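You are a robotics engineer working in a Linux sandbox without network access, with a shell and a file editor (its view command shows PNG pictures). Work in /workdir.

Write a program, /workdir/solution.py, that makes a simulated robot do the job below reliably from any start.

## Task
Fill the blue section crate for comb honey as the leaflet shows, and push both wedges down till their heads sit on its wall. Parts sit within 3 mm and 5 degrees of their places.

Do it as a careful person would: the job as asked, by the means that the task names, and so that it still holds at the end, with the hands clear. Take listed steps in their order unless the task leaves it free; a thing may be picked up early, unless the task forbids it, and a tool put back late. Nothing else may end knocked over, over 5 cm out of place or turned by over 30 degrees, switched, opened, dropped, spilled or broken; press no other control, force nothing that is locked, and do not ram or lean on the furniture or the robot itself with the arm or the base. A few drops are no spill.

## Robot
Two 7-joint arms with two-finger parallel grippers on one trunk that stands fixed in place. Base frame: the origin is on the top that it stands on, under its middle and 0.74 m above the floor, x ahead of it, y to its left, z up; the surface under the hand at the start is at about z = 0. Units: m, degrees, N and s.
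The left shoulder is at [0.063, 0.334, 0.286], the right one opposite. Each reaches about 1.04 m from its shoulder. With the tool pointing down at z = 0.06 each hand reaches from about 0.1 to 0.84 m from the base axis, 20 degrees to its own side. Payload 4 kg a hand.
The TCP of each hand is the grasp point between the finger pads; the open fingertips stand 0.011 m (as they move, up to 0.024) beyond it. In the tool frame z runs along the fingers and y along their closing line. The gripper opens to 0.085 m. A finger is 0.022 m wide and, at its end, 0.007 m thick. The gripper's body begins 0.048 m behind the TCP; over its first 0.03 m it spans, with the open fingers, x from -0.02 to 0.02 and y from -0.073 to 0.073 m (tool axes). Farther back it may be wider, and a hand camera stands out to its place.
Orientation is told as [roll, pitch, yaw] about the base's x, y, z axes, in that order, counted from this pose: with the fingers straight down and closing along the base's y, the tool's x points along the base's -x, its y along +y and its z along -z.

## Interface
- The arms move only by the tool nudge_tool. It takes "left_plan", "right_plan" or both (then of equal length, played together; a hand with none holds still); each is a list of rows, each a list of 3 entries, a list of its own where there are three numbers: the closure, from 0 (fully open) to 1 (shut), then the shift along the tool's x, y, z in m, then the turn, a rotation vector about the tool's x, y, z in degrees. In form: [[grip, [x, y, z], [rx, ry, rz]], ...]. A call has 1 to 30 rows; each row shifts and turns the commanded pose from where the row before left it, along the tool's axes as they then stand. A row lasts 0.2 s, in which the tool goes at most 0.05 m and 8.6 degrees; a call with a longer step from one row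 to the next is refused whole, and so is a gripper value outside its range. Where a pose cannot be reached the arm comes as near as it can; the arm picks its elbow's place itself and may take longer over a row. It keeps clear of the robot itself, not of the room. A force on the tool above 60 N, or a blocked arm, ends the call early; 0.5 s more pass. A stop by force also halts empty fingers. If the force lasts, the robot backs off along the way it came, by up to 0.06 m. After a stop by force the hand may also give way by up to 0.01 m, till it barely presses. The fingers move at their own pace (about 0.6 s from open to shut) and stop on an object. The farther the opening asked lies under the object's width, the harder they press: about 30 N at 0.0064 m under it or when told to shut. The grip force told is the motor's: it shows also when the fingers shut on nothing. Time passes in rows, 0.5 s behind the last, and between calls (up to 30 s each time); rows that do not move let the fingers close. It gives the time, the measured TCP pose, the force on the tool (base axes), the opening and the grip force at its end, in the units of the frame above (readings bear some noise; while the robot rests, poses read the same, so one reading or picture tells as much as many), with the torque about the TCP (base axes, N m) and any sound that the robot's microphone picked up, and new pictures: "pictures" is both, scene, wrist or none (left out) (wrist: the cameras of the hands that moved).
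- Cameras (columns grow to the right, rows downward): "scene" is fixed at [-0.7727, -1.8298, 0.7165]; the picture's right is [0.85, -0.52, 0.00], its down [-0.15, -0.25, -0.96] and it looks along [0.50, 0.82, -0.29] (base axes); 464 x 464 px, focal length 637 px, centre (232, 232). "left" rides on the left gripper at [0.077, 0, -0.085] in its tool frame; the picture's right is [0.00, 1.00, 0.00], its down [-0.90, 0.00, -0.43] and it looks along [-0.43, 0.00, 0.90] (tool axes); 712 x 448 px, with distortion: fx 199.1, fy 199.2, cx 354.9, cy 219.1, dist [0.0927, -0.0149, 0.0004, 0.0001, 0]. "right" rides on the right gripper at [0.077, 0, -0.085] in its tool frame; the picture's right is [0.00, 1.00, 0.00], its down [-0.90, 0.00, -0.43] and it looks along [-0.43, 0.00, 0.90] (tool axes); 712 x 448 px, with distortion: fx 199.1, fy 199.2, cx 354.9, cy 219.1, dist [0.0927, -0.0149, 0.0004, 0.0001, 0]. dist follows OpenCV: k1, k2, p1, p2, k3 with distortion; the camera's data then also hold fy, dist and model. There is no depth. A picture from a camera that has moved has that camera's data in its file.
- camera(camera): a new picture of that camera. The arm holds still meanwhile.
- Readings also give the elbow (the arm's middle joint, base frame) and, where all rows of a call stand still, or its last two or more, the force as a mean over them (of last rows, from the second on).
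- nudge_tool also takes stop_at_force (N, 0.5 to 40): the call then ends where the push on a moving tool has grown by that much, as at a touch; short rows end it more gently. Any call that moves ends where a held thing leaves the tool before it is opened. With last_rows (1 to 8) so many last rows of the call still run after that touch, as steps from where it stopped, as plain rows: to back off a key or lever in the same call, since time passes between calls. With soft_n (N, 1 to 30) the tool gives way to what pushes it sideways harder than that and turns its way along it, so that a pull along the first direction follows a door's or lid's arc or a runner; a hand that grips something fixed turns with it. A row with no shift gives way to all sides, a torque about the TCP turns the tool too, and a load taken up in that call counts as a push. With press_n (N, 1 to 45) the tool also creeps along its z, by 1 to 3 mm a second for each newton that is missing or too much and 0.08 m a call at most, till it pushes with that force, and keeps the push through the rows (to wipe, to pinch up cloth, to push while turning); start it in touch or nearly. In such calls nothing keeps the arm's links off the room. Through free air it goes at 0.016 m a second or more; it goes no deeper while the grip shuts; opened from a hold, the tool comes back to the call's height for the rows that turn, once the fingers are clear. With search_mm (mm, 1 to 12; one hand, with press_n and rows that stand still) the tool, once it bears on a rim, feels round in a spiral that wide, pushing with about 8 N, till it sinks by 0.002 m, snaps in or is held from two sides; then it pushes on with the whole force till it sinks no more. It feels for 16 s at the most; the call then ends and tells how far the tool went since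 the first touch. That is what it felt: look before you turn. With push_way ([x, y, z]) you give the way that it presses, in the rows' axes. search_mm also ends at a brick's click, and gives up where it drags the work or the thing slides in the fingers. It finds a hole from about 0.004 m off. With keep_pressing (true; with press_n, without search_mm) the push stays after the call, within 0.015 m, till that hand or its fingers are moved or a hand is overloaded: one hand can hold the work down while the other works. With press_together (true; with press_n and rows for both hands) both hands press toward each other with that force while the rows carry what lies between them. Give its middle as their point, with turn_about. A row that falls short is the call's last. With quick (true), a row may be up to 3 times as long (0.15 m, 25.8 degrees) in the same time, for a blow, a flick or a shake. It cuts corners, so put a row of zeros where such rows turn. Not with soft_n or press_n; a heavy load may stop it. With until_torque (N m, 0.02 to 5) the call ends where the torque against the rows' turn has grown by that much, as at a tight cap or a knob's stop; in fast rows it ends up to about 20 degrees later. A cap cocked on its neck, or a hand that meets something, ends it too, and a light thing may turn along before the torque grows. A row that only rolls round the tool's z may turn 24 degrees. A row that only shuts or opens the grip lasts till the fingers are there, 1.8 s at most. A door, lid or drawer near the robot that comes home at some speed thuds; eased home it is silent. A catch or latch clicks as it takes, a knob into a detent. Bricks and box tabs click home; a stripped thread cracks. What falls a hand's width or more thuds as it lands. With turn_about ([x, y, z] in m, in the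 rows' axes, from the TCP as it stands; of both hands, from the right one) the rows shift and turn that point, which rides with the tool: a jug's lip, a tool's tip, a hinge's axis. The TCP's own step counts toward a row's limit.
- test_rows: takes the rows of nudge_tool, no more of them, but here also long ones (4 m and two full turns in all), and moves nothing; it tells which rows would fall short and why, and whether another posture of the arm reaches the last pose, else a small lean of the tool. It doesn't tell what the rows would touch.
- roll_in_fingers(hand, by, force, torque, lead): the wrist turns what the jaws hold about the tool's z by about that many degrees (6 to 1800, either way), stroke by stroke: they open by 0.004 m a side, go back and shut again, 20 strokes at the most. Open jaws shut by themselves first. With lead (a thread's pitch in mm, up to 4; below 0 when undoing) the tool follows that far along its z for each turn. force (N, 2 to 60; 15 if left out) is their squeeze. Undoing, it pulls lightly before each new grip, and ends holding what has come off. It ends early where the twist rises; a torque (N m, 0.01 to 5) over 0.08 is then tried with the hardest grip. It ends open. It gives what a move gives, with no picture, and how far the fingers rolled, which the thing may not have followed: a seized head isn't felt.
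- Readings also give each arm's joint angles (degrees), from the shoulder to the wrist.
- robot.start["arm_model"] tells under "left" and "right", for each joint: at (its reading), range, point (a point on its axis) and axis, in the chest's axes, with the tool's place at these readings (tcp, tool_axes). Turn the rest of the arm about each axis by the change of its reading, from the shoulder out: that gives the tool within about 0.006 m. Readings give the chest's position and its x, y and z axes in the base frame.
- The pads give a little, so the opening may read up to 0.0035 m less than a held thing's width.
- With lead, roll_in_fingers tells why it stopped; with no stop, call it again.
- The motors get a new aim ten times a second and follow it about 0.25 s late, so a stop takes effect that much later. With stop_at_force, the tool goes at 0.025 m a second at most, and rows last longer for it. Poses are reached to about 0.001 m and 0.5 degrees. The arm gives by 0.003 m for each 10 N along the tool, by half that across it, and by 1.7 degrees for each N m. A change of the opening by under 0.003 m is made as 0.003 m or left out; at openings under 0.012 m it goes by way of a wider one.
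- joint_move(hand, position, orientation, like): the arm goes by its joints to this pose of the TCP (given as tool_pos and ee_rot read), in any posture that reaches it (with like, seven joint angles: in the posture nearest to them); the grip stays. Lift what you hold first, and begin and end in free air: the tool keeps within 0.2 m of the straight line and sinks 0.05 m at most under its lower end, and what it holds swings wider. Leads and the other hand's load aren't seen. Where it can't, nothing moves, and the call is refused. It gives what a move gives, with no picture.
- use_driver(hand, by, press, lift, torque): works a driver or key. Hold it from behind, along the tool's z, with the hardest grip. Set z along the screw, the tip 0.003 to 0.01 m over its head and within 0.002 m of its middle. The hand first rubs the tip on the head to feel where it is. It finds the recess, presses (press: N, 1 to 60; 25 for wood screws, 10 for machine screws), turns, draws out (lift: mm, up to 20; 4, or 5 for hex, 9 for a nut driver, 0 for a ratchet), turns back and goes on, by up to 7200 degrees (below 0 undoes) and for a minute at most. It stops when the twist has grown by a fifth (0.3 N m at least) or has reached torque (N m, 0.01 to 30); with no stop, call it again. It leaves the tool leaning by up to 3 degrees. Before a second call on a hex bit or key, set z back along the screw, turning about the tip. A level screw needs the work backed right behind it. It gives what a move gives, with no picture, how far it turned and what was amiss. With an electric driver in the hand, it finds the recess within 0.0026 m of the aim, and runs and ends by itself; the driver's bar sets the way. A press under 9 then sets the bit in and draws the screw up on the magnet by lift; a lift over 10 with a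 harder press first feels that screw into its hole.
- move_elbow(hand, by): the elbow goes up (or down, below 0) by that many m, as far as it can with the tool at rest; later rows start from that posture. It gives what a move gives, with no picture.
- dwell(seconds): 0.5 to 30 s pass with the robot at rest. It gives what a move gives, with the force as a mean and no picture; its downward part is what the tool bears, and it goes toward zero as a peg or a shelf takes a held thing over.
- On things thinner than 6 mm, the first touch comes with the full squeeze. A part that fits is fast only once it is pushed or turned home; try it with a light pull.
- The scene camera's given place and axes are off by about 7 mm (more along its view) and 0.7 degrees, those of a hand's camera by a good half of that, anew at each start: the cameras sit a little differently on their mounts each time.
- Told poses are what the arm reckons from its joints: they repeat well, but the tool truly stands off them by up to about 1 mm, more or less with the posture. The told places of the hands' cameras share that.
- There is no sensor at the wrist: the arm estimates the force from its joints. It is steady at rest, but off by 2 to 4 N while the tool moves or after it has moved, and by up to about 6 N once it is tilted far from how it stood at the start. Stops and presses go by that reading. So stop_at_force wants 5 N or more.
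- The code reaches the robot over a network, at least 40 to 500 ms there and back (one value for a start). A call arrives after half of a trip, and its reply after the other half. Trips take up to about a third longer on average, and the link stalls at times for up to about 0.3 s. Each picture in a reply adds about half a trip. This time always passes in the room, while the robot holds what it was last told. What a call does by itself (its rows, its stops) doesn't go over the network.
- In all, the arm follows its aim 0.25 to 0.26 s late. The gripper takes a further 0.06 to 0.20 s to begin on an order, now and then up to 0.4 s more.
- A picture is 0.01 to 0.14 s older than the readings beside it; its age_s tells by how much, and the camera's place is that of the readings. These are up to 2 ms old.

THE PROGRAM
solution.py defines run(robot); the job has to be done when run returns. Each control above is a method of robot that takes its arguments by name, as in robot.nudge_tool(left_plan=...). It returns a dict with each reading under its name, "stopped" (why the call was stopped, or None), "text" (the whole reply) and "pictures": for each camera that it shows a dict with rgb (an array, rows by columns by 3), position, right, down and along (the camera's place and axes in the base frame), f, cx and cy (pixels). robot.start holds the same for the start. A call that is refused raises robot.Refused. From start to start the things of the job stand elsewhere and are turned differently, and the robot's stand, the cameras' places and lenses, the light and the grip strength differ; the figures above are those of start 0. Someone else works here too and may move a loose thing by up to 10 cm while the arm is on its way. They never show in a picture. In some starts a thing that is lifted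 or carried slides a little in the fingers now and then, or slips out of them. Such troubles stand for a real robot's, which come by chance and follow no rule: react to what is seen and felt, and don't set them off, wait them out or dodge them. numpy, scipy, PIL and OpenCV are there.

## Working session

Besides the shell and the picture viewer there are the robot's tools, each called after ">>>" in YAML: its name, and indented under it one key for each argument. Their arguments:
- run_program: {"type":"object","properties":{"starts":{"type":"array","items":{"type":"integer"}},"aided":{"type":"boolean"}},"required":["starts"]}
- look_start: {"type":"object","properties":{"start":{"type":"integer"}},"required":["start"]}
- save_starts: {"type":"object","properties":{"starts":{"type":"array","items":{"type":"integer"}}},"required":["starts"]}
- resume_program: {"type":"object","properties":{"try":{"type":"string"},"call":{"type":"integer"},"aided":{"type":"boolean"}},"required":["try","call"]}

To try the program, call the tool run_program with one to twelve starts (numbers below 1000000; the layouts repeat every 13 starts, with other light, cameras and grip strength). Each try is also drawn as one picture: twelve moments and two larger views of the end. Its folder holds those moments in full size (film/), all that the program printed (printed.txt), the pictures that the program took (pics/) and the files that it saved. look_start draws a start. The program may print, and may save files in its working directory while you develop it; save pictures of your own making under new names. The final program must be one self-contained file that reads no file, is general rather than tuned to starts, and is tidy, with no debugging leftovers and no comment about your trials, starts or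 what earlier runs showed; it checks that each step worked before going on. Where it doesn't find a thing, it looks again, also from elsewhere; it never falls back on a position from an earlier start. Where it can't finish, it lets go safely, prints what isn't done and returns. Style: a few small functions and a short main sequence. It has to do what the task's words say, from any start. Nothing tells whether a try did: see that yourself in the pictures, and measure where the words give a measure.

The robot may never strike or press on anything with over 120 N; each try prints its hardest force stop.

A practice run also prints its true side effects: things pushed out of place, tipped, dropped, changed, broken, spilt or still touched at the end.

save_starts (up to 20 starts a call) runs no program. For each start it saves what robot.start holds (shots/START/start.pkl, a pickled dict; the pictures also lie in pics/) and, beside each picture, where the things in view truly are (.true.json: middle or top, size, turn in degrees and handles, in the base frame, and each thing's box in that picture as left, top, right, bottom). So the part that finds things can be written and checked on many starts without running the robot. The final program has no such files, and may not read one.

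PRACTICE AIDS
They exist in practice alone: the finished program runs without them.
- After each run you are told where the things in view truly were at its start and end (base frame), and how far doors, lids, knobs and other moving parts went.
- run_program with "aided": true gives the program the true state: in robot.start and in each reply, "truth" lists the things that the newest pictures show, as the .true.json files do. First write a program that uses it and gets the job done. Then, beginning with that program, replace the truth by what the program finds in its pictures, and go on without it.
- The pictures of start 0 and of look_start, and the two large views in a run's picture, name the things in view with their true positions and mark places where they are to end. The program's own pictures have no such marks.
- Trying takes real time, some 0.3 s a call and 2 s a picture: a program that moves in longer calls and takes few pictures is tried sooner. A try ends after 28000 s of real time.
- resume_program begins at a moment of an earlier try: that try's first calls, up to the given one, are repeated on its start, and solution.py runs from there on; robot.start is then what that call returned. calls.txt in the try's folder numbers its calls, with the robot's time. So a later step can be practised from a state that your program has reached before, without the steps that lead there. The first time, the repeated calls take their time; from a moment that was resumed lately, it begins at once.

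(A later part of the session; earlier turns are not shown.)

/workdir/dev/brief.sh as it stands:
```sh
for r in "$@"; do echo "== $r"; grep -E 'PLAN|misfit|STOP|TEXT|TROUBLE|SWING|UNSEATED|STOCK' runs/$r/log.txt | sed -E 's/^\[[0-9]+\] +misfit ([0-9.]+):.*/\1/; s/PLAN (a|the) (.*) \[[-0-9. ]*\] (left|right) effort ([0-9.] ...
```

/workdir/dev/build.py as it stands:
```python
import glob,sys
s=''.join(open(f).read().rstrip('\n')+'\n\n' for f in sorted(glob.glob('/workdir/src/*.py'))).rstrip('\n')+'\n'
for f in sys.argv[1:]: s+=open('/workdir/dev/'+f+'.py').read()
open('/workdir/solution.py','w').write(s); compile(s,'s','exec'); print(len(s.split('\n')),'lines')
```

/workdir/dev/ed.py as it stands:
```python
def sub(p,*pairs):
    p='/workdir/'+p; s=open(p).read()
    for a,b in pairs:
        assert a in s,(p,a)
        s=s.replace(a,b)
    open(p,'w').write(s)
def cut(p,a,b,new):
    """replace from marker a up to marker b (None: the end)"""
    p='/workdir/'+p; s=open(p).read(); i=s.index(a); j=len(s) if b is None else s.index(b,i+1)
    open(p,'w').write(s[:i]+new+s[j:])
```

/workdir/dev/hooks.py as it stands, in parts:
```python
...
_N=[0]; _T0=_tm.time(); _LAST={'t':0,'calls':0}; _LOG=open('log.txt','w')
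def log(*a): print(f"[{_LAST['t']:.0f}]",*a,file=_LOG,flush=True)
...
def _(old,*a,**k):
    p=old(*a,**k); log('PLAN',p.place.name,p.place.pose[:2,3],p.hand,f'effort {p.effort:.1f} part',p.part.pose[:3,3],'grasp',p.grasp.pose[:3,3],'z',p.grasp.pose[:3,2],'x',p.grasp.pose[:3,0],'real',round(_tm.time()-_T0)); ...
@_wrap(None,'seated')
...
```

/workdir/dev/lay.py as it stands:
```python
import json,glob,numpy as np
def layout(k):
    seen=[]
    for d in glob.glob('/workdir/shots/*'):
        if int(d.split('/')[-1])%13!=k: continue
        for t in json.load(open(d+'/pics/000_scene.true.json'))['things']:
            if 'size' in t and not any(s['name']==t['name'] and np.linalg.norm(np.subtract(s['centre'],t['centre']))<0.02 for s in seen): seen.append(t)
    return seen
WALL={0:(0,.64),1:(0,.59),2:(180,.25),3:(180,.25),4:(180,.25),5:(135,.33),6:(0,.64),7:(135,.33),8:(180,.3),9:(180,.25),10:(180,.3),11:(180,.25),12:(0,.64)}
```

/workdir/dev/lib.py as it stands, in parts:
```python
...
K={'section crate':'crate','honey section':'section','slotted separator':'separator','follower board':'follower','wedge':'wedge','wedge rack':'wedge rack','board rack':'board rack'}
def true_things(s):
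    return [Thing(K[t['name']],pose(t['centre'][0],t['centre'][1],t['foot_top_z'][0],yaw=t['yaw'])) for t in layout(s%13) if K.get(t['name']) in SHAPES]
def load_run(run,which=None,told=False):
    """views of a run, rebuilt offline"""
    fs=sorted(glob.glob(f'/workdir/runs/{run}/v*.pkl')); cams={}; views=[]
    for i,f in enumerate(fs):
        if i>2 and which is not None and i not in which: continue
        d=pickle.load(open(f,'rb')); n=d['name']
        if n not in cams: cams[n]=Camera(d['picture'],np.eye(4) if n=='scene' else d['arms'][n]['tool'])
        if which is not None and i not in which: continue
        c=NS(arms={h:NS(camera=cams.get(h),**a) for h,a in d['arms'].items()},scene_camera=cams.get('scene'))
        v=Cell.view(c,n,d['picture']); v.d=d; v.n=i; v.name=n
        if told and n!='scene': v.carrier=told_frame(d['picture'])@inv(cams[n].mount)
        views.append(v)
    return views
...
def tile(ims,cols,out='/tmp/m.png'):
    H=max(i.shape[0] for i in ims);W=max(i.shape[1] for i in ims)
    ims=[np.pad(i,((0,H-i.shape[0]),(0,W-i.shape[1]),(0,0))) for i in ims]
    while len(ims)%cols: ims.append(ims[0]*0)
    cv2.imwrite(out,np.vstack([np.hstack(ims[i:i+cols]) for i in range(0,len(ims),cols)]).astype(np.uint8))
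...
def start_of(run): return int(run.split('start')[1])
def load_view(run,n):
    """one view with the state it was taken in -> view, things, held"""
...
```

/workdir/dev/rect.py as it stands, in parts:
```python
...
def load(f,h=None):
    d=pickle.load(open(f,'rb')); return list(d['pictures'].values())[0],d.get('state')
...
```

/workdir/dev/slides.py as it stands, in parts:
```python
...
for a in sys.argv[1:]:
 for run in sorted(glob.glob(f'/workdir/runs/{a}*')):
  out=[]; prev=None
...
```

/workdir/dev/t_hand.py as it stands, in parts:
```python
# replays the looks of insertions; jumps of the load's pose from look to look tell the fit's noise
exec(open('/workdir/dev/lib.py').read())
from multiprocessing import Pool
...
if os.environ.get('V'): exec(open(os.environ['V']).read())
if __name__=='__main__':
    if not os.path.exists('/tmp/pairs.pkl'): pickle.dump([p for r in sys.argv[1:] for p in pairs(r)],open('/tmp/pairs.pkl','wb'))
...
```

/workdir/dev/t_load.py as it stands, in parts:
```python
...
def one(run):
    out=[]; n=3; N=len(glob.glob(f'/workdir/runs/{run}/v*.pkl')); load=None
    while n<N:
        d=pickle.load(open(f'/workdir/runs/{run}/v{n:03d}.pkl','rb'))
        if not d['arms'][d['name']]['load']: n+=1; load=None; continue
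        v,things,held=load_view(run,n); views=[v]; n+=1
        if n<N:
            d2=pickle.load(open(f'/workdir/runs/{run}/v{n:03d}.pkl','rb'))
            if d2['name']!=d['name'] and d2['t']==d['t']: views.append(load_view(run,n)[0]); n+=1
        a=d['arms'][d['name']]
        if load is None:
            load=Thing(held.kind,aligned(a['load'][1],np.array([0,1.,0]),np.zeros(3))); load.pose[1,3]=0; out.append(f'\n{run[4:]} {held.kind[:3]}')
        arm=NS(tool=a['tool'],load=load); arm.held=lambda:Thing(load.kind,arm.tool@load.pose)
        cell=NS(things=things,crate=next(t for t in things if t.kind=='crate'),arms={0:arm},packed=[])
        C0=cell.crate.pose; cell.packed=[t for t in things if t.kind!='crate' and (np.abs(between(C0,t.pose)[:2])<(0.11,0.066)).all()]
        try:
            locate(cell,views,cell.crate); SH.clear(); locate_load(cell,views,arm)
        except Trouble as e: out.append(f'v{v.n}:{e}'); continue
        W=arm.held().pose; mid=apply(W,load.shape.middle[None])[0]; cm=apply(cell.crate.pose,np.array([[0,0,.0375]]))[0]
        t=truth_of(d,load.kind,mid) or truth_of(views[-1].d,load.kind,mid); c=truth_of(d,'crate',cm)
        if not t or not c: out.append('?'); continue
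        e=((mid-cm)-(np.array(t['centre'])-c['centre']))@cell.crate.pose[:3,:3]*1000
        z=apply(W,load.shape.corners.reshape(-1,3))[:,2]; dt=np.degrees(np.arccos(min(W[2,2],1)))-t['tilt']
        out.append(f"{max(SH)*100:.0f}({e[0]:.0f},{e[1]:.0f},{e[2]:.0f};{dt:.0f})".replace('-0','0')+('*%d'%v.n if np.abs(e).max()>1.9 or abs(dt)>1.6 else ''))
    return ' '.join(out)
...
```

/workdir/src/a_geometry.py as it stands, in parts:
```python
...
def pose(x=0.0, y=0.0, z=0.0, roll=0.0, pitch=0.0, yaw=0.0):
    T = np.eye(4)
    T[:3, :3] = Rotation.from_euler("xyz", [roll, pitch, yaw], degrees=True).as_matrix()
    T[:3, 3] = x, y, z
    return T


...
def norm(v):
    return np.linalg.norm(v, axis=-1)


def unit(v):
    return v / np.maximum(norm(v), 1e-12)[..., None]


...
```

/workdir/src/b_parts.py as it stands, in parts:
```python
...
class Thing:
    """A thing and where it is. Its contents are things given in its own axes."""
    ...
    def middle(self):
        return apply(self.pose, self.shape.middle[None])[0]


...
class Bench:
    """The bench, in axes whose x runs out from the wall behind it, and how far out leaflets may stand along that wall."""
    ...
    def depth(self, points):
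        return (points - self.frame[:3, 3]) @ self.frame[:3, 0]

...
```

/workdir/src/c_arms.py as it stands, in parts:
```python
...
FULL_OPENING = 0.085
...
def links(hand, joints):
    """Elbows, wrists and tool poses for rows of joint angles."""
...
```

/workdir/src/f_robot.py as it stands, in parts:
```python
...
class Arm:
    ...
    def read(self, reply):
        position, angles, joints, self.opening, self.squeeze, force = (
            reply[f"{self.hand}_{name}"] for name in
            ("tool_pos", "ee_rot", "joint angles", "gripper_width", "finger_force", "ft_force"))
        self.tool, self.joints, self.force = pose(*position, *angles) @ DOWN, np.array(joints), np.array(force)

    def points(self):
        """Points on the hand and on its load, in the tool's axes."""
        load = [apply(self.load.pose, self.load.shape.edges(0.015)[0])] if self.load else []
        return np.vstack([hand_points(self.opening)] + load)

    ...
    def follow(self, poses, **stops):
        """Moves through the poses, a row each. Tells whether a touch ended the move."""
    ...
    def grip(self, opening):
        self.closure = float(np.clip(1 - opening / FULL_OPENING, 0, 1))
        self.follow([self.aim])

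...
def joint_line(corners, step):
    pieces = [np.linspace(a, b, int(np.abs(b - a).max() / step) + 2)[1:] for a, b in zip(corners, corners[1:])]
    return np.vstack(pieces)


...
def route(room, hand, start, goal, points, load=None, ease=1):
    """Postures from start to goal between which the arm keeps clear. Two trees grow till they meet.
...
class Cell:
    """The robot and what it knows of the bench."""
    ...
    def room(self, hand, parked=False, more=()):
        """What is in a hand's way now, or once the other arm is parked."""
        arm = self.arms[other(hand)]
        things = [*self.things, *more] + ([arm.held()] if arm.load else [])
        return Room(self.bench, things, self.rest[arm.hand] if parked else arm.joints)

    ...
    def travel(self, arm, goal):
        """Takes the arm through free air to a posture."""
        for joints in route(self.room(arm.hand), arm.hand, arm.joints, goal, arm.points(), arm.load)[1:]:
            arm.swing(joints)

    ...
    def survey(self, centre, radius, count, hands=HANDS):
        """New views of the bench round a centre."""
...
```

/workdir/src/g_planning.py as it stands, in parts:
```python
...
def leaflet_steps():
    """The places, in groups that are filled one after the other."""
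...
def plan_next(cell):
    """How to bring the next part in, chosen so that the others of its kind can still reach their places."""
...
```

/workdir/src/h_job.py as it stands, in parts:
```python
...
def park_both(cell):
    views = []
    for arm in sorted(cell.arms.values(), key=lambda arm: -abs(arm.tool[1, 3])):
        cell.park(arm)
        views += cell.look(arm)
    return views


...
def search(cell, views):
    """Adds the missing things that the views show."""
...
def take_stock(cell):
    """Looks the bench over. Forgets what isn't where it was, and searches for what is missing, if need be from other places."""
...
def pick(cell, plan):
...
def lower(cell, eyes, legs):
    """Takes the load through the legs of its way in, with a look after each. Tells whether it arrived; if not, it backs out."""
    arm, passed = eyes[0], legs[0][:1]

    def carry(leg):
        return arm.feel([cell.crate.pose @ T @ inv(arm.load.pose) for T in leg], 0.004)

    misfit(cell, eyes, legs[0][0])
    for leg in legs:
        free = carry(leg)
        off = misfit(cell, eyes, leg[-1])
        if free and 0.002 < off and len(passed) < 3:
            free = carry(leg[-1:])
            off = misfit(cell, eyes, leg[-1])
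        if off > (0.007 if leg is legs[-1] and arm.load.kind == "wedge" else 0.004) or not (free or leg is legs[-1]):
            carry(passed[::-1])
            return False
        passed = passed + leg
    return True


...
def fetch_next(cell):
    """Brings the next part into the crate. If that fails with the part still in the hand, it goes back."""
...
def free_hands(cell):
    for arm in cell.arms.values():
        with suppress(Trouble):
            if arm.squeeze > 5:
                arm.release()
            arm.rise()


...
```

```bash
cd /workdir; cat > /tmp/e.py <<'EOF'
exec(open('/workdir/dev/ed.py').read())
sub('src/h_job.py',("if free and 0.002 < off and len(passed) < 3:","if free and 0.002 < off and (len(passed) < 3 or len(leg) == 1):"))
sub('dev/hooks.py',("'real',round(_tm.time()-_T0))","'real',round(_tm.time()-_T0),'cpu',round(_tm.process_time()),'MB',__import__('resource').getrusage(0).ru_maxrss//1000)"))
EOF
python /tmp/e.py
cat > dev/drops.py <<'EOF'

# ---- dev: drops parts on their way and looks at them
def run(robot):
    cell=Cell(robot,leaflet_steps()); take_stock(cell)
    rnd=np.random.default_rng(int(abs(robot.start['left_tool_pos'][0]+robot.start['right_tool_pos'][1])*1e5))
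    keep=rnd.choice([0,0,2,4]); n=0
    while not all(p.part for p in cell.places):
        n+=1
        try:
            if n<=keep: fetch_next(cell); continue
            plan=plan_next(cell)
        except Trouble: free_hands(cell); break
        arm=cell.arms[plan.hand]
        try:
            pick(cell,plan)
            way=joint_line(route(cell.room(arm.hand),arm.hand,arm.joints,plan.over_place,arm.points(),arm.load),1)
            k=min(int(rnd.uniform(0.0,1.15)*len(way)),len(way)-1); cell.travel(arm,way[k])
            d=links(arm.hand,way[min(k+4,len(way)-1)])[2][0][:3,3]-arm.tool[:3,3]; d=unit(d)*0.018*(norm(d)>0.004)
            held=arm.held(); arm.load=None; a=arm.closure; arm.closure=max(0,a-0.1)
            arm.follow([pose(*d*i)@arm.aim for i in (1,2,3,3)])
            log('DROP',held.kind,'first view',_N[0],'pose',held.pose.round(4).tolist())
            arm.grip(FULL_OPENING); park_both(cell); cell.survey(held.middle[:2],0.15,6); log('DROPEND',_N[0])
        except Trouble: free_hands(cell)
        if plan.part in cell.things: cell.things.remove(plan.part)
        cell.places.remove(plan.place); [g.remove(plan.place) for g in cell.steps if plan.place in g]
EOF
python dev/build.py hooks drops
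```

```text
1533 lines
```

>>> run_program:
  starts: [2,4,5,6,8,9,10,11,13]
  aided: true

```text
start 2: the program ran to its end; ended at 808 s after 360 calls; force stops 0; side effects: none; picture: runs/017_start2/film.png
truly, at the start (base frame, m): section crate middle [0.215, 0.462, 0.038], turned 91.0 degrees; slotted separator middle [0.178, 0.804, 0.047], turned 86.0 degrees; honey section middle [0.344, 0.485, 0.054], turned -107.0 degrees; honey section middle [0.35, 0.272, 0.054], turned -47.0 degrees; honey section middle [0.196, 0.231, 0.054], turned 89.0 degrees; honey section middle [0.054, 0.167, 0.054], turned -30.0 degrees; follower board middle [0.128, 0.807, 0.078], turned 86.0 degrees; wedge middle [0.366, 0.649, 0.051], turned 86.0 degrees; wedge middle [0.371, 0.718, 0.051], turned 86.0 degrees; wedge rack middle [0.371, 0.683, 0.03], turned 86.0 degrees; scrap tray middle [0.275, -0.105, 0.015], turned 90.0 degrees
truly, at the end (base frame, m): section crate middle [0.215, 0.461, 0.038], turned 91.0 degrees; slotted separator middle [0.196, 0.52, 0.055], turned 99.0 degrees; honey section middle [0.2, 0.413, 0.074], turned -62.0 degrees; honey section middle [0.345, 0.303, 0.054], turned -102.0 degrees; honey section middle [0.105, 0.077, 0.024], turned -93.0 degrees; honey section middle [0.199, 0.309, 0.054], turned -3.0 degrees; follower board middle [0.261, 0.501, 0.08], turned 103.0 degrees; wedge middle [0.294, 0.614, 0.01], turned 89.0 degrees; wedge middle [0.293, 0.67, 0.012], turned -75.0 degrees; section crate leaflet middle [-0.068, 0.608, 0.133], turned 96.0 degrees; new disc middle [0.205, -0.575, 0.009], turned 160.0 degrees; board rack middle [0.153, 0.805, 0.021], turned 86.0 degrees; cracked disc middle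 [0.335, -0.575, 0.009], turned 50.0 degrees; wedge rack middle [0.371, 0.683, 0.03], turned 86.0 degrees
truly, parts that move: yellow fittings box lid flap turns from 90 (shut) to 0 (open) degrees: 0 at the start, 0 to 0 on the way, 0 at the end; yellow fittings box right lid wing turns from 90 (shut) to 0 (open) degrees: 0 at the start, 0 to 0 on the way, 0 at the end; yellow fittings box lid turns from 90 (shut) to 0 (open) degrees: 0 at the start, 0 to 0 on the way, 0 at the end; yellow fittings box left lid wing turns from 90 (shut) to 0 (open) degrees: 0 at the start, 0 to 0 on the way, 0 at the end; yellow fittings box back wall turns from 90 (shut) to 0 (open) degrees: -0 at the start, -0 to -0 on the way, -0 at the end

start 4: the program ran to its end; ended at 740 s after 389 calls; force stops 0; side effects: sc section on the floor; picture: runs/017_start4/film.png
truly, at the start (base frame, m): section crate middle [0.207, -0.338, 0.038], turned 93.0 degrees; slotted separator middle [0.18, -0.062, 0.047], turned 71.0 degrees; honey section middle [0.372, -0.55, 0.054], turned 75.0 degrees; honey section middle [0.362, -0.285, 0.054], turned -43.0 degrees; honey section middle [0.21, -0.562, 0.054], turned 3.0 degrees; honey section middle [0.067, -0.468, 0.054], turned 73.0 degrees; follower board middle [0.132, -0.046, 0.078], turned 71.0 degrees; wedge middle [0.319, -0.106, 0.051], turned 58.0 degrees; wedge middle [0.355, -0.046, 0.051], turned 58.0 degrees; wedge rack middle [0.339, -0.077, 0.03], turned 58.0 degrees; board rack middle [0.156, -0.054, 0.021], turned 71.0 degrees
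truly, at the end (base frame, m): section crate middle [0.207, -0.338, 0.038], turned 93.0 degrees; slotted separator middle [0.202, -0.127, 0.008], turned 44.0 degrees; honey section middle [0.38, -0.441, 0.024], turned 87.0 degrees; honey section middle [0.409, -0.225, 0.024], turned -58.0 degrees; honey section middle [0.831, 0.057, -0.716], turned 56.0 degrees; honey section middle [0.195, -0.308, 0.059], turned -137.0 degrees; follower board middle [0.174, -0.145, 0.033], turned 17.0 degrees; wedge middle [0.313, -0.318, 0.012], turned -180.0 degrees; wedge middle [0.26, -0.199, 0.015], turned 100.0 degrees; fittings box leaflet middle [-0.094, 0.55, 0.133], turned 90.0 degrees; yellow fittings box right side middle [0.124, 0.602, 0.002], turned to 0.0 degrees (shut 90.0, open 0.0); yellow fittings box middle [0.235, 0.602, 0.002], turned 180.0 degrees; yellow fittings box front wall middle [0.235, 0.702, 0.002], turned to -0.0 degrees (shut 90.0, open 0.0); yellow fittings box inner wall middle [0.235, 0.757, 0.002], turned to 0.0 degrees (shut 90.0, open 0.0); yellow fittings box back wall middle [0.235, 0.501, 0.002], turned to -0.0 degrees (shut 90.0, open 0.0); yellow fittings box right lid wing middle [0.135, 0.402, 0.002], turned to 0.0 degrees (shut 90.0, open 0.0)
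truly, parts that move: yellow fittings box left back ear turns from 90 (shut) to 0 (open) degrees: 0 at the start, 0 to 0 on the way, 0 at the end; yellow fittings box left lid wing turns from 90 (shut) to 0 (open) degrees: 0 at the start, 0 to 0 on the way, 0 at the end; yellow fittings box left side turns from 90 (shut) to 0 (open) degrees: 0 at the start, 0 to 0 on the way, 0 at the end; yellow fittings box back wall turns from 90 (shut) to 0 (open) degrees: -0 at the start, -0 to -0 on the way, -0 at the end; yellow fittings box lid turns from 90 (shut) to 0 (open) degrees: 0 at the start, 0 to 0 on the way, 0 at the end; yellow fittings box right side turns from 90 (shut) to 0 (open) degrees: 0 at the start, 0 to 0 on the way, 0 at the end; yellow fittings box front wall turns from 90 (shut) to 0 (open) degrees: -0 at the start, -0 to -0 on the way, -0 at the end; yellow fittings box inner wall turns from 90 (shut) to 0 (open) degrees: 0 at the start, 0 to 0 on the way, 0 at the end

start 5: the program ran to its end; ended at 633 s after 361 calls; force stops 0; side effects: sc section on the floor; sc section on the floor; picture: runs/017_start5/film.png
truly, at the start (base frame, m): section crate middle [0.587, 0.178, 0.038], turned 44.0 degrees; slotted separator middle [0.628, 0.498, 0.047], turned 59.0 degrees; honey section middle [0.418, -0.05, 0.054], turned 71.0 degrees; honey section middle [0.351, 0.063, 0.054], turned -137.0 degrees; honey section middle [0.385, 0.25, 0.054], turned 70.0 degrees; honey section middle [0.508, 0.347, 0.054], turned 131.0 degrees; follower board middle [0.585, 0.523, 0.078], turned 59.0 degrees; wedge middle [0.635, 0.372, 0.051], turned 30.0 degrees; wedge middle [0.696, 0.408, 0.051], turned 30.0 degrees; section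 crate leaflet middle [0.332, 0.579, 0.133], turned 47.0 degrees; board rack middle [0.606, 0.51, 0.021], turned 59.0 degrees; wedge rack middle [0.667, 0.388, 0.03], turned 30.0 degrees
truly, at the end (base frame, m): section crate middle [0.587, 0.178, 0.038], turned 44.0 degrees; slotted separator middle [0.578, 0.185, 0.051], turned 44.0 degrees; honey section middle [0.861, -0.351, -0.716], turned 61.0 degrees; honey section middle [0.312, 0.008, 0.024], turned 67.0 degrees; honey section middle [1.221, -0.505, -0.716], turned 98.0 degrees; honey section middle [0.601, 0.164, 0.059], turned -47.0 degrees; follower board middle [0.791, 0.235, 0.005], turned 88.0 degrees; wedge middle [0.745, 0.339, 0.022], turned -1.0 degrees; wedge middle [0.674, 0.217, 0.045], turned 128.0 degrees; section crate leaflet middle [0.332, 0.579, 0.133], turned 47.0 degrees; cracked disc middle [-0.17, -0.573, 0.009], turned 5.0 degrees; board rack middle [0.606, 0.51, 0.021], turned 59.0 degrees
truly, parts that move: yellow fittings box lid flap turns from 90 (shut) to 0 (open) degrees: 0 at the start, 0 to 0 on the way, 0 at the end; yellow fittings box lid turns from 90 (shut) to 0 (open) degrees: 0 at the start, 0 to 0 on the way, 0 at the end

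start 6: the program ran to its end; ended at 862 s after 413 calls; force stops 0; side effects: none; picture: runs/017_start6/film.png
truly, at the start (base frame, m): section crate middle [0.267, 0.078, 0.038], turned 112.0 degrees; slotted separator middle [0.261, -0.186, 0.047], turned -105.0 degrees; honey section middle [0.087, 0.209, 0.054], turned 35.0 degrees; honey section middle [0.062, 0.108, 0.054], turned -170.0 degrees; honey section middle [0.191, 0.349, 0.054], turned -53.0 degrees; honey section middle [0.323, 0.332, 0.054], turned -155.0 degrees; follower board middle [0.309, -0.199, 0.078], turned -105.0 degrees; wedge middle [0.105, 0.013, 0.051], turned -96.0 degrees; wedge middle [0.099, -0.057, 0.051], turned -96.0 degrees; section crate leaflet middle [0.52, 0.054, 0.133], turned -89.0 degrees; board rack middle [0.285, -0.193, 0.021], turned -105.0 degrees; wedge rack middle [0.1, -0.022, 0.03], turned -96.0 degrees
truly, at the end (base frame, m): section crate middle [0.267, 0.079, 0.038], turned 112.0 degrees; slotted separator middle [0.201, -0.113, 0.008], turned -70.0 degrees; honey section middle [-0.005, 0.195, 0.024], turned -109.0 degrees; honey section middle [0.07, 0.139, 0.054], turned 136.0 degrees; honey section middle [0.24, 0.082, 0.059], turned -9.0 degrees; honey section middle [0.39, 0.341, 0.024], turned 104.0 degrees; follower board middle [0.421, -0.108, 0.049], turned -97.0 degrees; wedge middle [0.177, -0.036, 0.018], turned -15.0 degrees; yellow fittings box left lid wing middle [0.064, -0.602, 0.002], turned to 0.0 degrees (shut 90.0, open 0.0); yellow fittings box left back ear middle [0.054, -0.702, 0.002], turned to 0.0 degrees (shut 90.0, open 0.0); scrap tray middle [0.125, 0.705, 0.015], turned -90.0 degrees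; yellow fittings box lid middle [0.165, -0.605, 0.002], turned to 0.0 degrees (shut 90.0, open 0.0); yellow fittings box back wall middle [0.165, -0.701, 0.002], turned to -0.0 degrees (shut 90.0, open 0.0); yellow fittings box lid flap middle [0.165, -0.515, 0.002], turned to 0.0 degrees (shut 90.0, open 0.0); yellow fittings box left side middle [0.054, -0.802, 0.002], turned to 0.0 degrees (shut 90.0, open 0.0); yellow fittings box middle [0.165, -0.802, 0.002], turned 0.0 degrees
truly, parts that move: yellow fittings box right lid wing turns from 90 (shut) to 0 (open) degrees: 0 at the start, 0 to 0 on the way, 0 at the end; yellow fittings box lid flap turns from 90 (shut) to 0 (open) degrees: 0 at the start, 0 to 0 on the way, 0 at the end; yellow fittings box lid turns from 90 (shut) to 0 (open) degrees: 0 at the start, 0 to 0 on the way, 0 at the end; yellow fittings box left lid wing turns from 90 (shut) to 0 (open) degrees: 0 at the start, 0 to 0 on the way, 0 at the end; yellow fittings box left back ear turns from 90 (shut) to 0 (open) degrees: 0 at the start, 0 to 0 on the way, 0 at the end; yellow fittings box back wall turns from 90 (shut) to 0 (open) degrees: -0 at the start, -0 to -0 on the way, -0 at the end; yellow fittings box left side turns from 90 (shut) to 0 (open) degrees: 0 at the start, 0 to 0 on the way, 0 at the end; yellow fittings box right back ear turns from 90 (shut) to 0 (open) degrees: 0 at the start, 0 to 0 on the way, 0 at the end

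start 8: the program ran to its end; ended at 589 s after 348 calls; force stops 0; side effects: sc section is still touched; picture: runs/017_start8/film.png
truly, at the start (base frame, m): section crate middle [0.167, 0.547, 0.038], turned 86.0 degrees; slotted separator middle [0.137, 0.801, 0.047], turned 90.0 degrees; honey section middle [0.326, 0.46, 0.054], turned -67.0 degrees; honey section middle [0.255, 0.283, 0.054], turned 81.0 degrees; honey section middle [0.013, 0.204, 0.054], turned 90.0 degrees; honey section middle [0.009, 0.49, 0.054], turned 91.0 degrees; follower board middle [0.087, 0.801, 0.078], turned 90.0 degrees; wedge middle [0.339, 0.685, 0.051], turned 90.0 degrees; wedge middle [0.34, 0.755, 0.051], turned 90.0 degrees; board rack middle [0.112, 0.801, 0.021], turned 90.0 degrees; wedge rack middle [0.341, 0.72, 0.03], turned 90.0 degrees; scrap tray middle [0.225, -0.055, 0.015], turned 90.0 degrees; section crate leaflet middle [-0.159, 0.593, 0.133], turned 88.0 degrees
truly, at the end (base frame, m): section crate middle [0.166, 0.548, 0.038], turned 85.0 degrees; slotted separator middle [0.155, 0.55, 0.051], turned 85.0 degrees; honey section middle [0.357, 0.592, 0.029], turned -55.0 degrees; honey section middle [0.194, 0.498, 0.059], turned 83.0 degrees; honey section middle [0.134, 0.606, 0.059], turned -95.0 degrees; honey section middle [0.098, 0.433, 0.073], turned 105.0 degrees; follower board middle [0.086, 0.797, 0.078], turned 90.0 degrees; wedge middle [0.275, 0.608, 0.012], turned -147.0 degrees; wedge middle [0.258, 0.723, 0.012], turned -62.0 degrees; section crate leaflet middle [-0.159, 0.593, 0.133], turned 88.0 degrees; new disc middle [0.155, -0.525, 0.009], turned 160.0 degrees; board rack middle [0.112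, 0.801, 0.021], turned 90.0 degrees; cracked disc middle [0.285, -0.525, 0.009], turned 50.0 degrees; wedge rack middle [0.342, 0.72, 0.03], turned 90.0 degrees
truly, parts that move: yellow fittings box lid flap turns from 90 (shut) to 0 (open) degrees: 0 at the start, 0 to 0 on the way, 0 at the end; yellow fittings box lid turns from 90 (shut) to 0 (open) degrees: 0 at the start, 0 to 0 on the way, 0 at the end

start 9: the program ran to its end; ended at 796 s after 411 calls; force stops 0; side effects: none; picture: runs/017_start9/film.png
truly, at the start (base frame, m): section crate middle [0.248, -0.282, 0.038], turned -173.0 degrees; slotted separator middle [0.168, -0.041, 0.047], turned 87.0 degrees; honey section middle [0.363, -0.463, 0.054], turned 96.0 degrees; honey section middle [0.069, -0.461, 0.054], turned 45.0 degrees; honey section middle [0.269, -0.461, 0.054], turned 69.0 degrees; honey section middle [0.083, -0.575, 0.054], turned 160.0 degrees; follower board middle [0.118, -0.038, 0.078], turned 87.0 degrees; wedge middle [0.282, -0.138, 0.051], turned 100.0 degrees; wedge middle [0.27, -0.069, 0.051], turned 100.0 degrees; wedge rack middle [0.278, -0.104, 0.03], turned 100.0 degrees
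truly, at the end (base frame, m): section crate middle [0.249, -0.281, 0.038], turned -174.0 degrees; slotted separator middle [0.25, -0.292, 0.051], turned 6.0 degrees; honey section middle [0.312, -0.272, 0.121], turned 162.0 degrees; honey section middle [0.192, -0.269, 0.059], turned -174.0 degrees; honey section middle [0.198, -0.323, 0.059], turned -174.0 degrees; honey section middle [0.307, -0.312, 0.059], turned -174.0 degrees; follower board middle [0.199, -0.098, 0.054], turned 109.0 degrees; wedge middle [0.18, -0.208, 0.025], turned 71.0 degrees; wedge middle [0.359, -0.118, 0.012], turned -12.0 degrees; fittings box leaflet middle [-0.094, 0.55, 0.133], turned 90.0 degrees; yellow fittings box right side middle [0.124, 0.602, 0.002], turned to 0.0 degrees (shut 90.0, open 0.0); yellow fittings box right back ear middle [0.125, 0.501, 0.002], turned to 0.0 degrees (shut 90.0, open 0.0); yellow fittings box middle [0.235, 0.602, 0.002], turned 180.0 degrees; yellow fittings box front wall middle [0.235, 0.702, 0.002], turned to -0.0 degrees (shut 90.0, open 0.0); section crate leaflet middle [-0.115, -0.384, 0.133], turned 85.0 degrees; yellow fittings box wall top middle [0.235, 0.73, 0.002], turned to -0.0 degrees (shut 90.0, open 0.0)
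truly, parts that move: yellow fittings box right side turns from 90 (shut) to 0 (open) degrees: 0 at the start, 0 to 0 on the way, 0 at the end; yellow fittings box right front ear turns from 90 (shut) to 0 (open) degrees: -0 at the start, -0 to -0 on the way, -0 at the end; yellow fittings box right back ear turns from 90 (shut) to 0 (open) degrees: 0 at the start, 0 to 0 on the way, 0 at the end; yellow fittings box front wall turns from 90 (shut) to 0 (open) degrees: -0 at the start, -0 to -0 on the way, -0 at the end; yellow fittings box left lid wing turns from 90 (shut) to 0 (open) degrees: 0 at the start, 0 to 0 on the way, 0 at the end; yellow fittings box left back ear turns from 90 (shut) to 0 (open) degrees: 0 at the start, 0 to 0 on the way, 0 at the end; yellow fittings box lid turns from 90 (shut) to 0 (open) degrees: 0 at the start, 0 to 0 on the way, 0 at the end; yellow fittings box back wall turns from 90 (shut) to 0 (open) degrees: -0 at the start, -0 to -0 on the way, -0 at the end

start 10: the program ran to its end; ended at 709 s after 399 calls; force stops 0; side effects: none; picture: runs/017_start10/film.png
truly, at the start (base frame, m): section crate middle [0.197, 0.516, 0.038], turned 176.0 degrees; slotted separator middle [0.113, 0.74, 0.047], turned 112.0 degrees; honey section middle [0.338, 0.195, 0.054], turned 90.0 degrees; honey section middle [0.161, 0.224, 0.054], turned 98.0 degrees; honey section middle [0.22, 0.379, 0.054], turned 19.0 degrees; honey section middle [0.028, 0.215, 0.054], turned -141.0 degrees; follower board middle [0.067, 0.722, 0.078], turned 112.0 degrees; wedge middle [0.264, 0.685, 0.051], turned 106.0 degrees; wedge middle [0.244, 0.752, 0.051], turned 106.0 degrees; board rack middle [0.09, 0.731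, 0.021], turned 112.0 degrees; wedge rack middle [0.256, 0.719, 0.03], turned 106.0 degrees; scrap tray middle [0.225, -0.155, 0.015], turned 90.0 degrees; yellow fittings box lid flap middle [0.185, 1.064, 0.002], turned to 0.0 degrees (shut 90.0, open 0.0)
truly, at the end (base frame, m): section crate middle [0.198, 0.517, 0.038], turned 176.0 degrees; slotted separator middle [0.198, 0.506, 0.051], turned 176.0 degrees; honey section middle [0.265, 0.275, 0.024], turned 132.0 degrees; honey section middle [0.14, 0.484, 0.059], turned 176.0 degrees; honey section middle [0.249, 0.476, 0.059], turned -4.0 degrees; honey section middle [0.145, 0.535, 0.059], turned -4.0 degrees; follower board middle [0.109, 0.663, 0.039], turned 20.0 degrees; wedge middle [0.153, 0.562, 0.018], turned -96.0 degrees; wedge middle [0.264, 0.684, 0.051], turned 106.0 degrees; new disc middle [0.155, -0.625, 0.009], turned 160.0 degrees; board rack middle [0.09, 0.733, 0.021], turned 112.0 degrees; wedge rack middle [0.256, 0.719, 0.03], turned 106.0 degrees; section crate leaflet middle [-0.155, 0.403, 0.133], turned 94.0 degrees; cracked disc middle [0.285, -0.625, 0.009], turned 50.0 degrees
truly, parts that move: yellow fittings box lid flap turns from 90 (shut) to 0 (open) degrees: 0 at the start, 0 to 0 on the way, 0 at the end; yellow fittings box left lid wing turns from 90 (shut) to 0 (open) degrees: 0 at the start, 0 to 0 on the way, 0 at the end; yellow fittings box lid turns from 90 (shut) to 0 (open) degrees: 0 at the start, 0 to 0 on the way, 0 at the end; yellow fittings box right lid wing turns from 90 (shut) to 0 (open) degrees: 0 at the start, 0 to 0 on the way, 0 at the end

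start 11: the program ran to its end; ended at 641 s after 326 calls; force stops 0; side effects: sc section on the floor; sc section on the floor; picture: runs/017_start11/film.png
truly, at the start (base frame, m): section crate middle [0.223, 0.246, 0.038], turned 87.0 degrees; slotted separator middle [0.238, 0.569, 0.047], turned 105.0 degrees; honey section middle [0.396, 0.171, 0.054], turned 99.0 degrees; honey section middle [0.229, 0.026, 0.054], turned 105.0 degrees; honey section middle [0.389, 0.331, 0.054], turned 22.0 degrees; honey section middle [0.077, 0.192, 0.054], turned -54.0 degrees; follower board middle [0.19, 0.556, 0.078], turned 105.0 degrees; wedge middle [0.344, 0.434, 0.051], turned 89.0 degrees; wedge middle [0.345, 0.504, 0.051], turned 89.0 degrees; wedge rack middle [0.347, 0.469, 0.03], turned 89.0 degrees; board rack middle [0.214, 0.563, 0.021], turned 105.0 degrees
truly, at the end (base frame, m): section crate middle [0.223, 0.246, 0.038], turned 87.0 degrees; slotted separator middle [0.243, 0.259, 0.077], turned -42.0 degrees; honey section middle [0.673, 0.199, -0.716], turned 51.0 degrees; honey section middle [0.236, 0.059, 0.054], turned 103.0 degrees; honey section middle [0.724, 0.571, -0.716], turned 83.0 degrees; honey section middle [0.088, 0.177, 0.054], turned -54.0 degrees; follower board middle [0.269, 0.453, 0.058], turned -180.0 degrees; wedge middle [0.348, 0.432, 0.051], turned 91.0 degrees; wedge middle [0.345, 0.358, 0.01], turned -61.0 degrees; board rack middle [0.21, 0.566, 0.021], turned 105.0 degrees; new disc middle [0.205, -0.775, 0.009], turned 160.0 degrees
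truly, parts that move: yellow fittings box lid flap turns from 90 (shut) to 0 (open) degrees: 0 at the start, 0 to 0 on the way, 0 at the end

start 13: the program ran to its end; ended at 628 s after 337 calls; force stops 0; side effects: none; picture: runs/017_start13/film.png
truly, at the start (base frame, m): section crate middle [0.216, -0.371, 0.038], turned 90.0 degrees; slotted separator middle [0.239, -0.697, 0.047], turned -80.0 degrees; honey section middle [0.01, -0.211, 0.054], turned -78.0 degrees; honey section middle [0.095, -0.151, 0.054], turned -90.0 degrees; honey section middle [0.192, -0.138, 0.054], turned -95.0 degrees; honey section middle [0.284, -0.156, 0.054], turned -74.0 degrees; follower board middle [0.288, -0.688, 0.078], turned -80.0 degrees; wedge middle [0.123, -0.543, 0.051], turned -93.0 degrees; wedge middle [0.119, -0.612, 0.051], turned -93.0 degrees; wedge rack middle [0.119, -0.577, 0.03], turned -93.0 degrees; board rack middle [0.263, -0.693, 0.021], turned -80.0 degrees
truly, at the end (base frame, m): section crate middle [0.177, -0.425, 0.038], turned 87.0 degrees; slotted separator middle [0.166, -0.424, 0.051], turned -93.0 degrees; honey section middle [0.138, -0.478, 0.059], turned 87.0 degrees; honey section middle [0.441, -0.651, 0.024], turned 35.0 degrees; honey section middle [0.184, -0.367, 0.105], turned -133.0 degrees; honey section middle [0.206, -0.115, 0.024], turned 176.0 degrees; follower board middle [0.272, -0.598, 0.038], turned -100.0 degrees; wedge middle [0.113, -0.566, 0.051], turned -93.0 degrees; wedge middle [0.11, -0.636, 0.051], turned -93.0 degrees; wedge rack middle [0.109, -0.6, 0.03], turned -93.0 degrees; board rack middle [0.262, -0.693, 0.021], turned -79.0 degrees; cracked disc middle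 [0.065, 0.675, 0.009], turned -130.0 degrees; new disc middle [0.195, 0.675, 0.009], turned -20.0 degrees
truly, parts that move: yellow fittings box right lid wing turns from 90 (shut) to 0 (open) degrees: 0 at the start, 0 to 0 on the way, 0 at the end; yellow fittings box lid turns from 90 (shut) to 0 (open) degrees: 0 at the start, 0 to 0 on the way, 0 at the end; yellow fittings box lid flap turns from 90 (shut) to 0 (open) degrees: 0 at the start, 0 to 0 on the way, 0 at the end
```

```bash
cd /workdir; cat > dev/droplist.py <<'EOF'
exec(open('/workdir/dev/lib.py').read())
import re,ast
def drops(pat='017_*'):
    for r in sorted(glob.glob('/workdir/runs/'+pat),key=start_of):
        cur=None
        for l in open(r+'/log.txt'):
            m=re.search(r'DROP (\w+) first view (\d+) pose (.*)',l)
            if m: cur=(r.split('/')[-1],m[1],int(m[2]),np.array(ast.literal_eval(m[3])))
            m=re.search(r'DROPEND (\d+)',l)
            if m and cur: yield cur[0],cur[1],range(cur[2],int(m[1])),cur[3]; cur=None
def truths(run,ns,kind=None):
    seen=[]
    for n in ns:
        for t in pickle.load(open(f'/workdir/runs/{run}/v{n:03d}.pkl','rb'))['truth'] or ():
            if 'size' in t and (kind is None or K.get(t['name'])==kind) and not any(s['name']==t['name'] and norm(np.subtract(s['centre'],t['centre']))<0.004 for s in seen): seen.append(t)
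    return seen
if __name__=='__main__':
    for run,kind,ns,T in drops():
        d=pickle.load(open(f'/workdir/runs/{run}/v{ns[0]:03d}.pkl','rb')); b=Bench(*d['bench']); mid=Thing(kind,T).middle
        before=truths(run,range(3,ns[0]),kind); new=[t for t in truths(run,ns,kind) if not any(norm(np.subtract(s['centre'],t['centre']))<0.004 for s in before)]
        print(run[4:],kind[:3],ns[0],f'h {T[2,3]:.2f} depth {b.depth(mid):.2f} ->',' ; '.join(f"d {norm((t['centre']-mid)[:2]):.2f} z {t['centre'][2]:.3f} tilt {t['tilt']:.0f}" for t in new))
EOF
python dev/droplist.py; bash dev/brief.sh 017_start13 017_start8 | cut -c1-400; grep -h PLAN runs/017_start*/log.txt | grep -o 'cpu.*' | sort -k4 -n | tail -2
```

```text
start2 sep 14 h 0.12 depth 0.46 -> d 0.03 z 0.089 tilt 30
start2 sec 24 h 0.14 depth 0.43 -> d 0.05 z 0.054 tilt 0 ; d 0.04 z 0.054 tilt 0
start2 sec 34 h 0.12 depth 0.50 -> d 0.11 z 0.073 tilt 18
start2 sec 44 h 0.11 depth 0.44 -> d 0.20 z 0.047 tilt 90
start2 sec 54 h 0.11 depth 0.59 -> d 0.01 z 0.054 tilt 0
start2 fol 64 h 0.14 depth 0.52 -> d 0.02 z 0.143 tilt 0
start2 wed 74 h 0.12 depth 0.61 -> d 0.07 z 0.010 tilt 90
start2 wed 84 h 0.12 depth 0.53 -> d 0.13 z 0.012 tilt 90
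start4 sep 14 h 0.13 depth 0.44 -> d 0.01 z 0.021 tilt 57
start4 sec 24 h 0.12 depth 0.50 -> d 0.76 z -0.716 tilt 90
start4 sec 34 h 0.13 depth 0.41 -> d 0.09 z 0.059 tilt 90
start4 sec 44 h 0.12 depth 0.56 -> d 0.06 z 0.024 tilt 90
start4 sec 54 h 0.11 depth 0.59 -> d 0.08 z 0.024 tilt 90
start4 fol 64 h 0.15 depth 0.42 -> d 0.04 z 0.033 tilt 69
start4 wed 74 h 0.12 depth 0.55 -> d 0.01 z 0.012 tilt 90
start4 wed 84 h 0.12 depth 0.56 -> d 0.07 z 0.015 tilt 85
start5 sep 14 h 0.11 depth 0.57 -> d 0.00 z 0.051 tilt 0
start5 sec 24 h 0.14 depth 0.54 -> d 0.20 z 0.024 tilt 90
start5 sec 34 h 0.13 depth 0.51 -> d 0.08 z 0.104 tilt 138
start5 sec 44 h 0.13 depth 0.62 -> d 0.56 z -0.716 tilt 90
start5 sec 54 h 0.12 depth 0.59 -> d 0.92 z -0.716 tilt 90 ; d 0.03 z 0.059 tilt 90
start5 fol 64 h 0.13 depth 0.54 -> d 0.16 z 0.005 tilt 90
start5 wed 74 h 0.12 depth 0.49 -> d 0.11 z 0.022 tilt 108
start5 wed 84 h 0.12 depth 0.64 -> d 0.04 z 0.045 tilt 30
start6 sep 14 h 0.14 depth 0.41 -> d 0.04 z 0.008 tilt 87
start6 sec 24 h 0.13 depth 0.49 -> d 0.16 z 0.026 tilt 91 ; d 0.13 z 0.054 tilt 0
start6 sec 34 h 0.13 depth 0.43 -> d 0.11 z 0.059 tilt 90
start6 sec 44 h 0.12 depth 0.33 -> d 0.13 z 0.024 tilt 90
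start6 sec 54 h 0.11 depth 0.53 -> d 0.15 z 0.024 tilt 90 ; d 0.06 z 0.054 tilt 90
start6 fol 64 h 0.13 depth 0.30 -> d 0.08 z 0.049 tilt 48
start6 wed 74 h 0.12 depth 0.36 -> d 0.03 z 0.015 tilt 82
start6 wed 84 h 0.12 depth 0.41 -> d 0.05 z 0.018 tilt 93
start8 sec 46 h 0.13 depth 0.41 -> d 0.07 z 0.105 tilt 96
start8 sec 56 h 0.13 depth 0.50 -> d 0.03 z 0.059 tilt 0 ; d 0.12 z 0.078 tilt 64
start8 sec 66 h 0.12 depth 0.55 -> d 0.11 z 0.029 tilt 89
start8 wed 78 h 0.13 depth 0.59 -> d 0.04 z 0.012 tilt 90
start8 wed 88 h 0.12 depth 0.61 -> d 0.06 z 0.012 tilt 90
start9 sec 78 h 0.13 depth 0.56 -> d 0.01 z 0.121 tilt 48
start9 fol 88 h 0.13 depth 0.40 -> d 0.05 z 0.068 tilt 67
start9 wed 98 h 0.11 depth 0.46 -> d 0.05 z 0.025 tilt 100
start9 wed 108 h 0.12 depth 0.54 -> d 0.07 z 0.012 tilt 90
start10 sec 78 h 0.14 depth 0.63 -> d 0.08 z 0.024 tilt 90
start10 fol 88 h 0.14 depth 0.45 -> d 0.05 z 0.039 tilt 59
start10 wed 98 h 0.12 depth 0.44 -> d 0.03 z 0.018 tilt 90
start10 wed 108 h 0.12 depth 0.55 -> 
start11 sep 14 h 0.13 depth 0.50 -> d 0.04 z 0.077 tilt 90
start11 sec 24 h 0.11 depth 0.58 -> d 0.18 z 0.054 tilt 0 ; d 0.45 z -0.716 tilt 90
start11 sec 34 h 0.11 depth 0.47 -> d 0.02 z 0.054 tilt 0
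start11 sec 46 h 0.11 depth 0.63 -> d 0.28 z -0.716 tilt 90
start11 fol 56 h 0.13 depth 0.54 -> d 0.10 z 0.060 tilt 90
start11 wed 67 h 0.13 depth 0.57 -> d 0.05 z 0.010 tilt 90
start13 sec 46 h 0.12 depth 0.46 -> d 0.17 z 0.054 tilt 0 ; d 0.06 z 0.115 tilt 72
start13 sec 56 h 0.13 depth 0.39 -> d 0.31 z 0.024 tilt 90 ; d 0.10 z 0.105 tilt 90
start13 sec 66 h 0.13 depth 0.38 -> d 0.20 z 0.059 tilt 0 ; d 0.09 z 0.105 tilt 90 ; d 0.21 z 0.024 tilt 90
start13 fol 76 h 0.13 depth 0.33 -> d 0.04 z 0.038 tilt 90
== 017_start13
[0] STOCK 
[68] PLAN separator right 8.7 0.9 0.4 0.7 0.8 1.3 0.6 
[137] PLAN back row right 13.7 1.8 0.9 1.7 1.0 1.2 1.0 
[243] PLAN back row left 9.6 
[346] PLAN front row left 6.6 
[452] PLAN front row left 1.4 [482] TEXT heard: thud 
[550] PLAN follower right 4.5 [577] TEXT heard: thud 
[612] PLAN wedge right 6.2 [616] TROUBLE the wedge isn't where it was 
[618] PLAN wedge right 3.9 [626] TROUBLE the wedge isn't where it was 
== 017_start8
[0] STOCK 
[75] PLAN separator left 3.4 1.3 1.0 1.4 1.1 1.0 0.6 
[143] PLAN back row left 11.9 1.9 0.7 0.6 1.3 1.2 0.8 
[242] PLAN back row left 5.3 
[314] PLAN front row right 5.4 
[388] PLAN front row left 2.4 
[449] PLAN follower left 1.1 [465] STOP(the held thing left th) [465] TEXT stopped in row 9 (left hand): the held thing left the tool; the commanded pose is now the measured one [465] TROUBLE the follower slipped out 
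[466] PLAN wedge left 2.3 [493] TEXT heard: thud 
[530] PLAN wedge left 0.3 [551] TEXT heard: thud 
cpu 77 MB 243
cpu 78 MB 243
```

```bash
cd /workdir; cat > dev/moves.py <<'EOF'
# things that moved between looks, by the truth
exec(open('/workdir/dev/lib.py').read())
for run in [g.split('/')[-1] for a in sys.argv[1:] for g in sorted(glob.glob(f'/workdir/runs/{a}'))]:
    last={}
    for f in sorted(glob.glob(f'/workdir/runs/{run}/v*.pkl')):
        d=pickle.load(open(f,'rb'))
        for t in d['truth'] or ():
            if t['name'] in('section crate','wedge rack','board rack','section crate leaflet'):
                p=last.get(t['name'])
                if p and norm(np.subtract(p[0],t['centre']))>0.008: print(run,t['name'],p,'->',t['centre'],f[-8:-4],round(d['t']))
                last[t['name']]=(t['centre'],f[-8:-4],round(d['t']))
EOF
python dev/moves.py '017_*' '016_*' '014_*'
```

```text
017_start13 section crate ([0.216, -0.372, 0.038], 'v065', 470) -> [0.177, -0.425, 0.038] v066 485
017_start13 wedge rack ([0.119, -0.577, 0.03], 'v065', 470) -> [0.109, -0.6, 0.03] v066 485
017_start4 board rack ([0.155, -0.054, 0.021], 'v063', 496) -> [0.148, -0.046, 0.021] v064 509
```

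```bash
cd /workdir; cat > /tmp/a.py <<'EOF'
exec(open('/workdir/dev/lib.py').read())
for r in sorted(glob.glob('/workdir/runs/01[3467]_*')):
    s=start_of(r.split('/')[-1]); fs=sorted(glob.glob(r+'/v*.pkl'))
    if len(fs)<14: continue
    d=pickle.load(open(fs[12],'rb')); tt=true_things(s); out=[]
    for t in d['things']:
        ds=[norm((u.pose-t[1])[:2,3]) for u in tt if u.kind==t[0]]
        if ds and min(ds)>0.006: out.append((t[0],round(min(ds),3)))
    if out: print(r[-12:],out)
EOF
python /tmp/a.py
```

```text
(no output)
```

View /workdir/runs/017_start11/film.png

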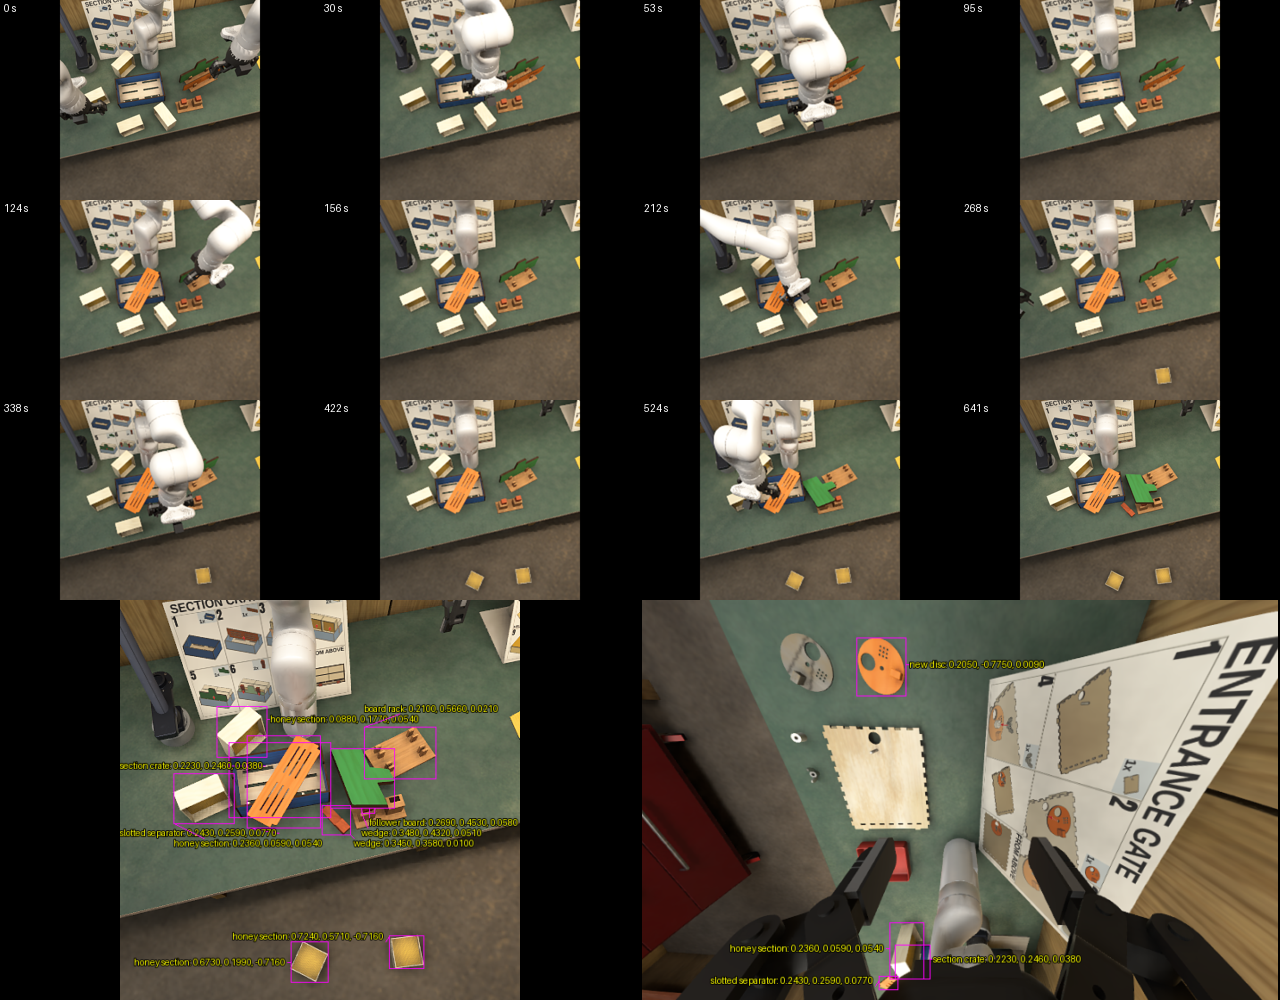

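```bash
cd /workdir; cat > /tmp/a.py <<'EOF'
exec(open('/workdir/dev/lib.py').read())
ims=[]
for run,n in (('017_start4',88),('017_start6',88),('017_start2',88),('017_start9',104)):
    v,th,_=load_view(run,n); m=v.maps
    a=v.rgb[::-1,::-1,::-1]; b=np.dstack([m['pale'],m['green']//2+m['wood']//2,m['orange']])[::-1,::-1]
    ims+=[a[:,30:-30],b[:,30:-30]]
tile(ims,2)
EOF
python /tmp/a.py
```

```text
(no output)
```

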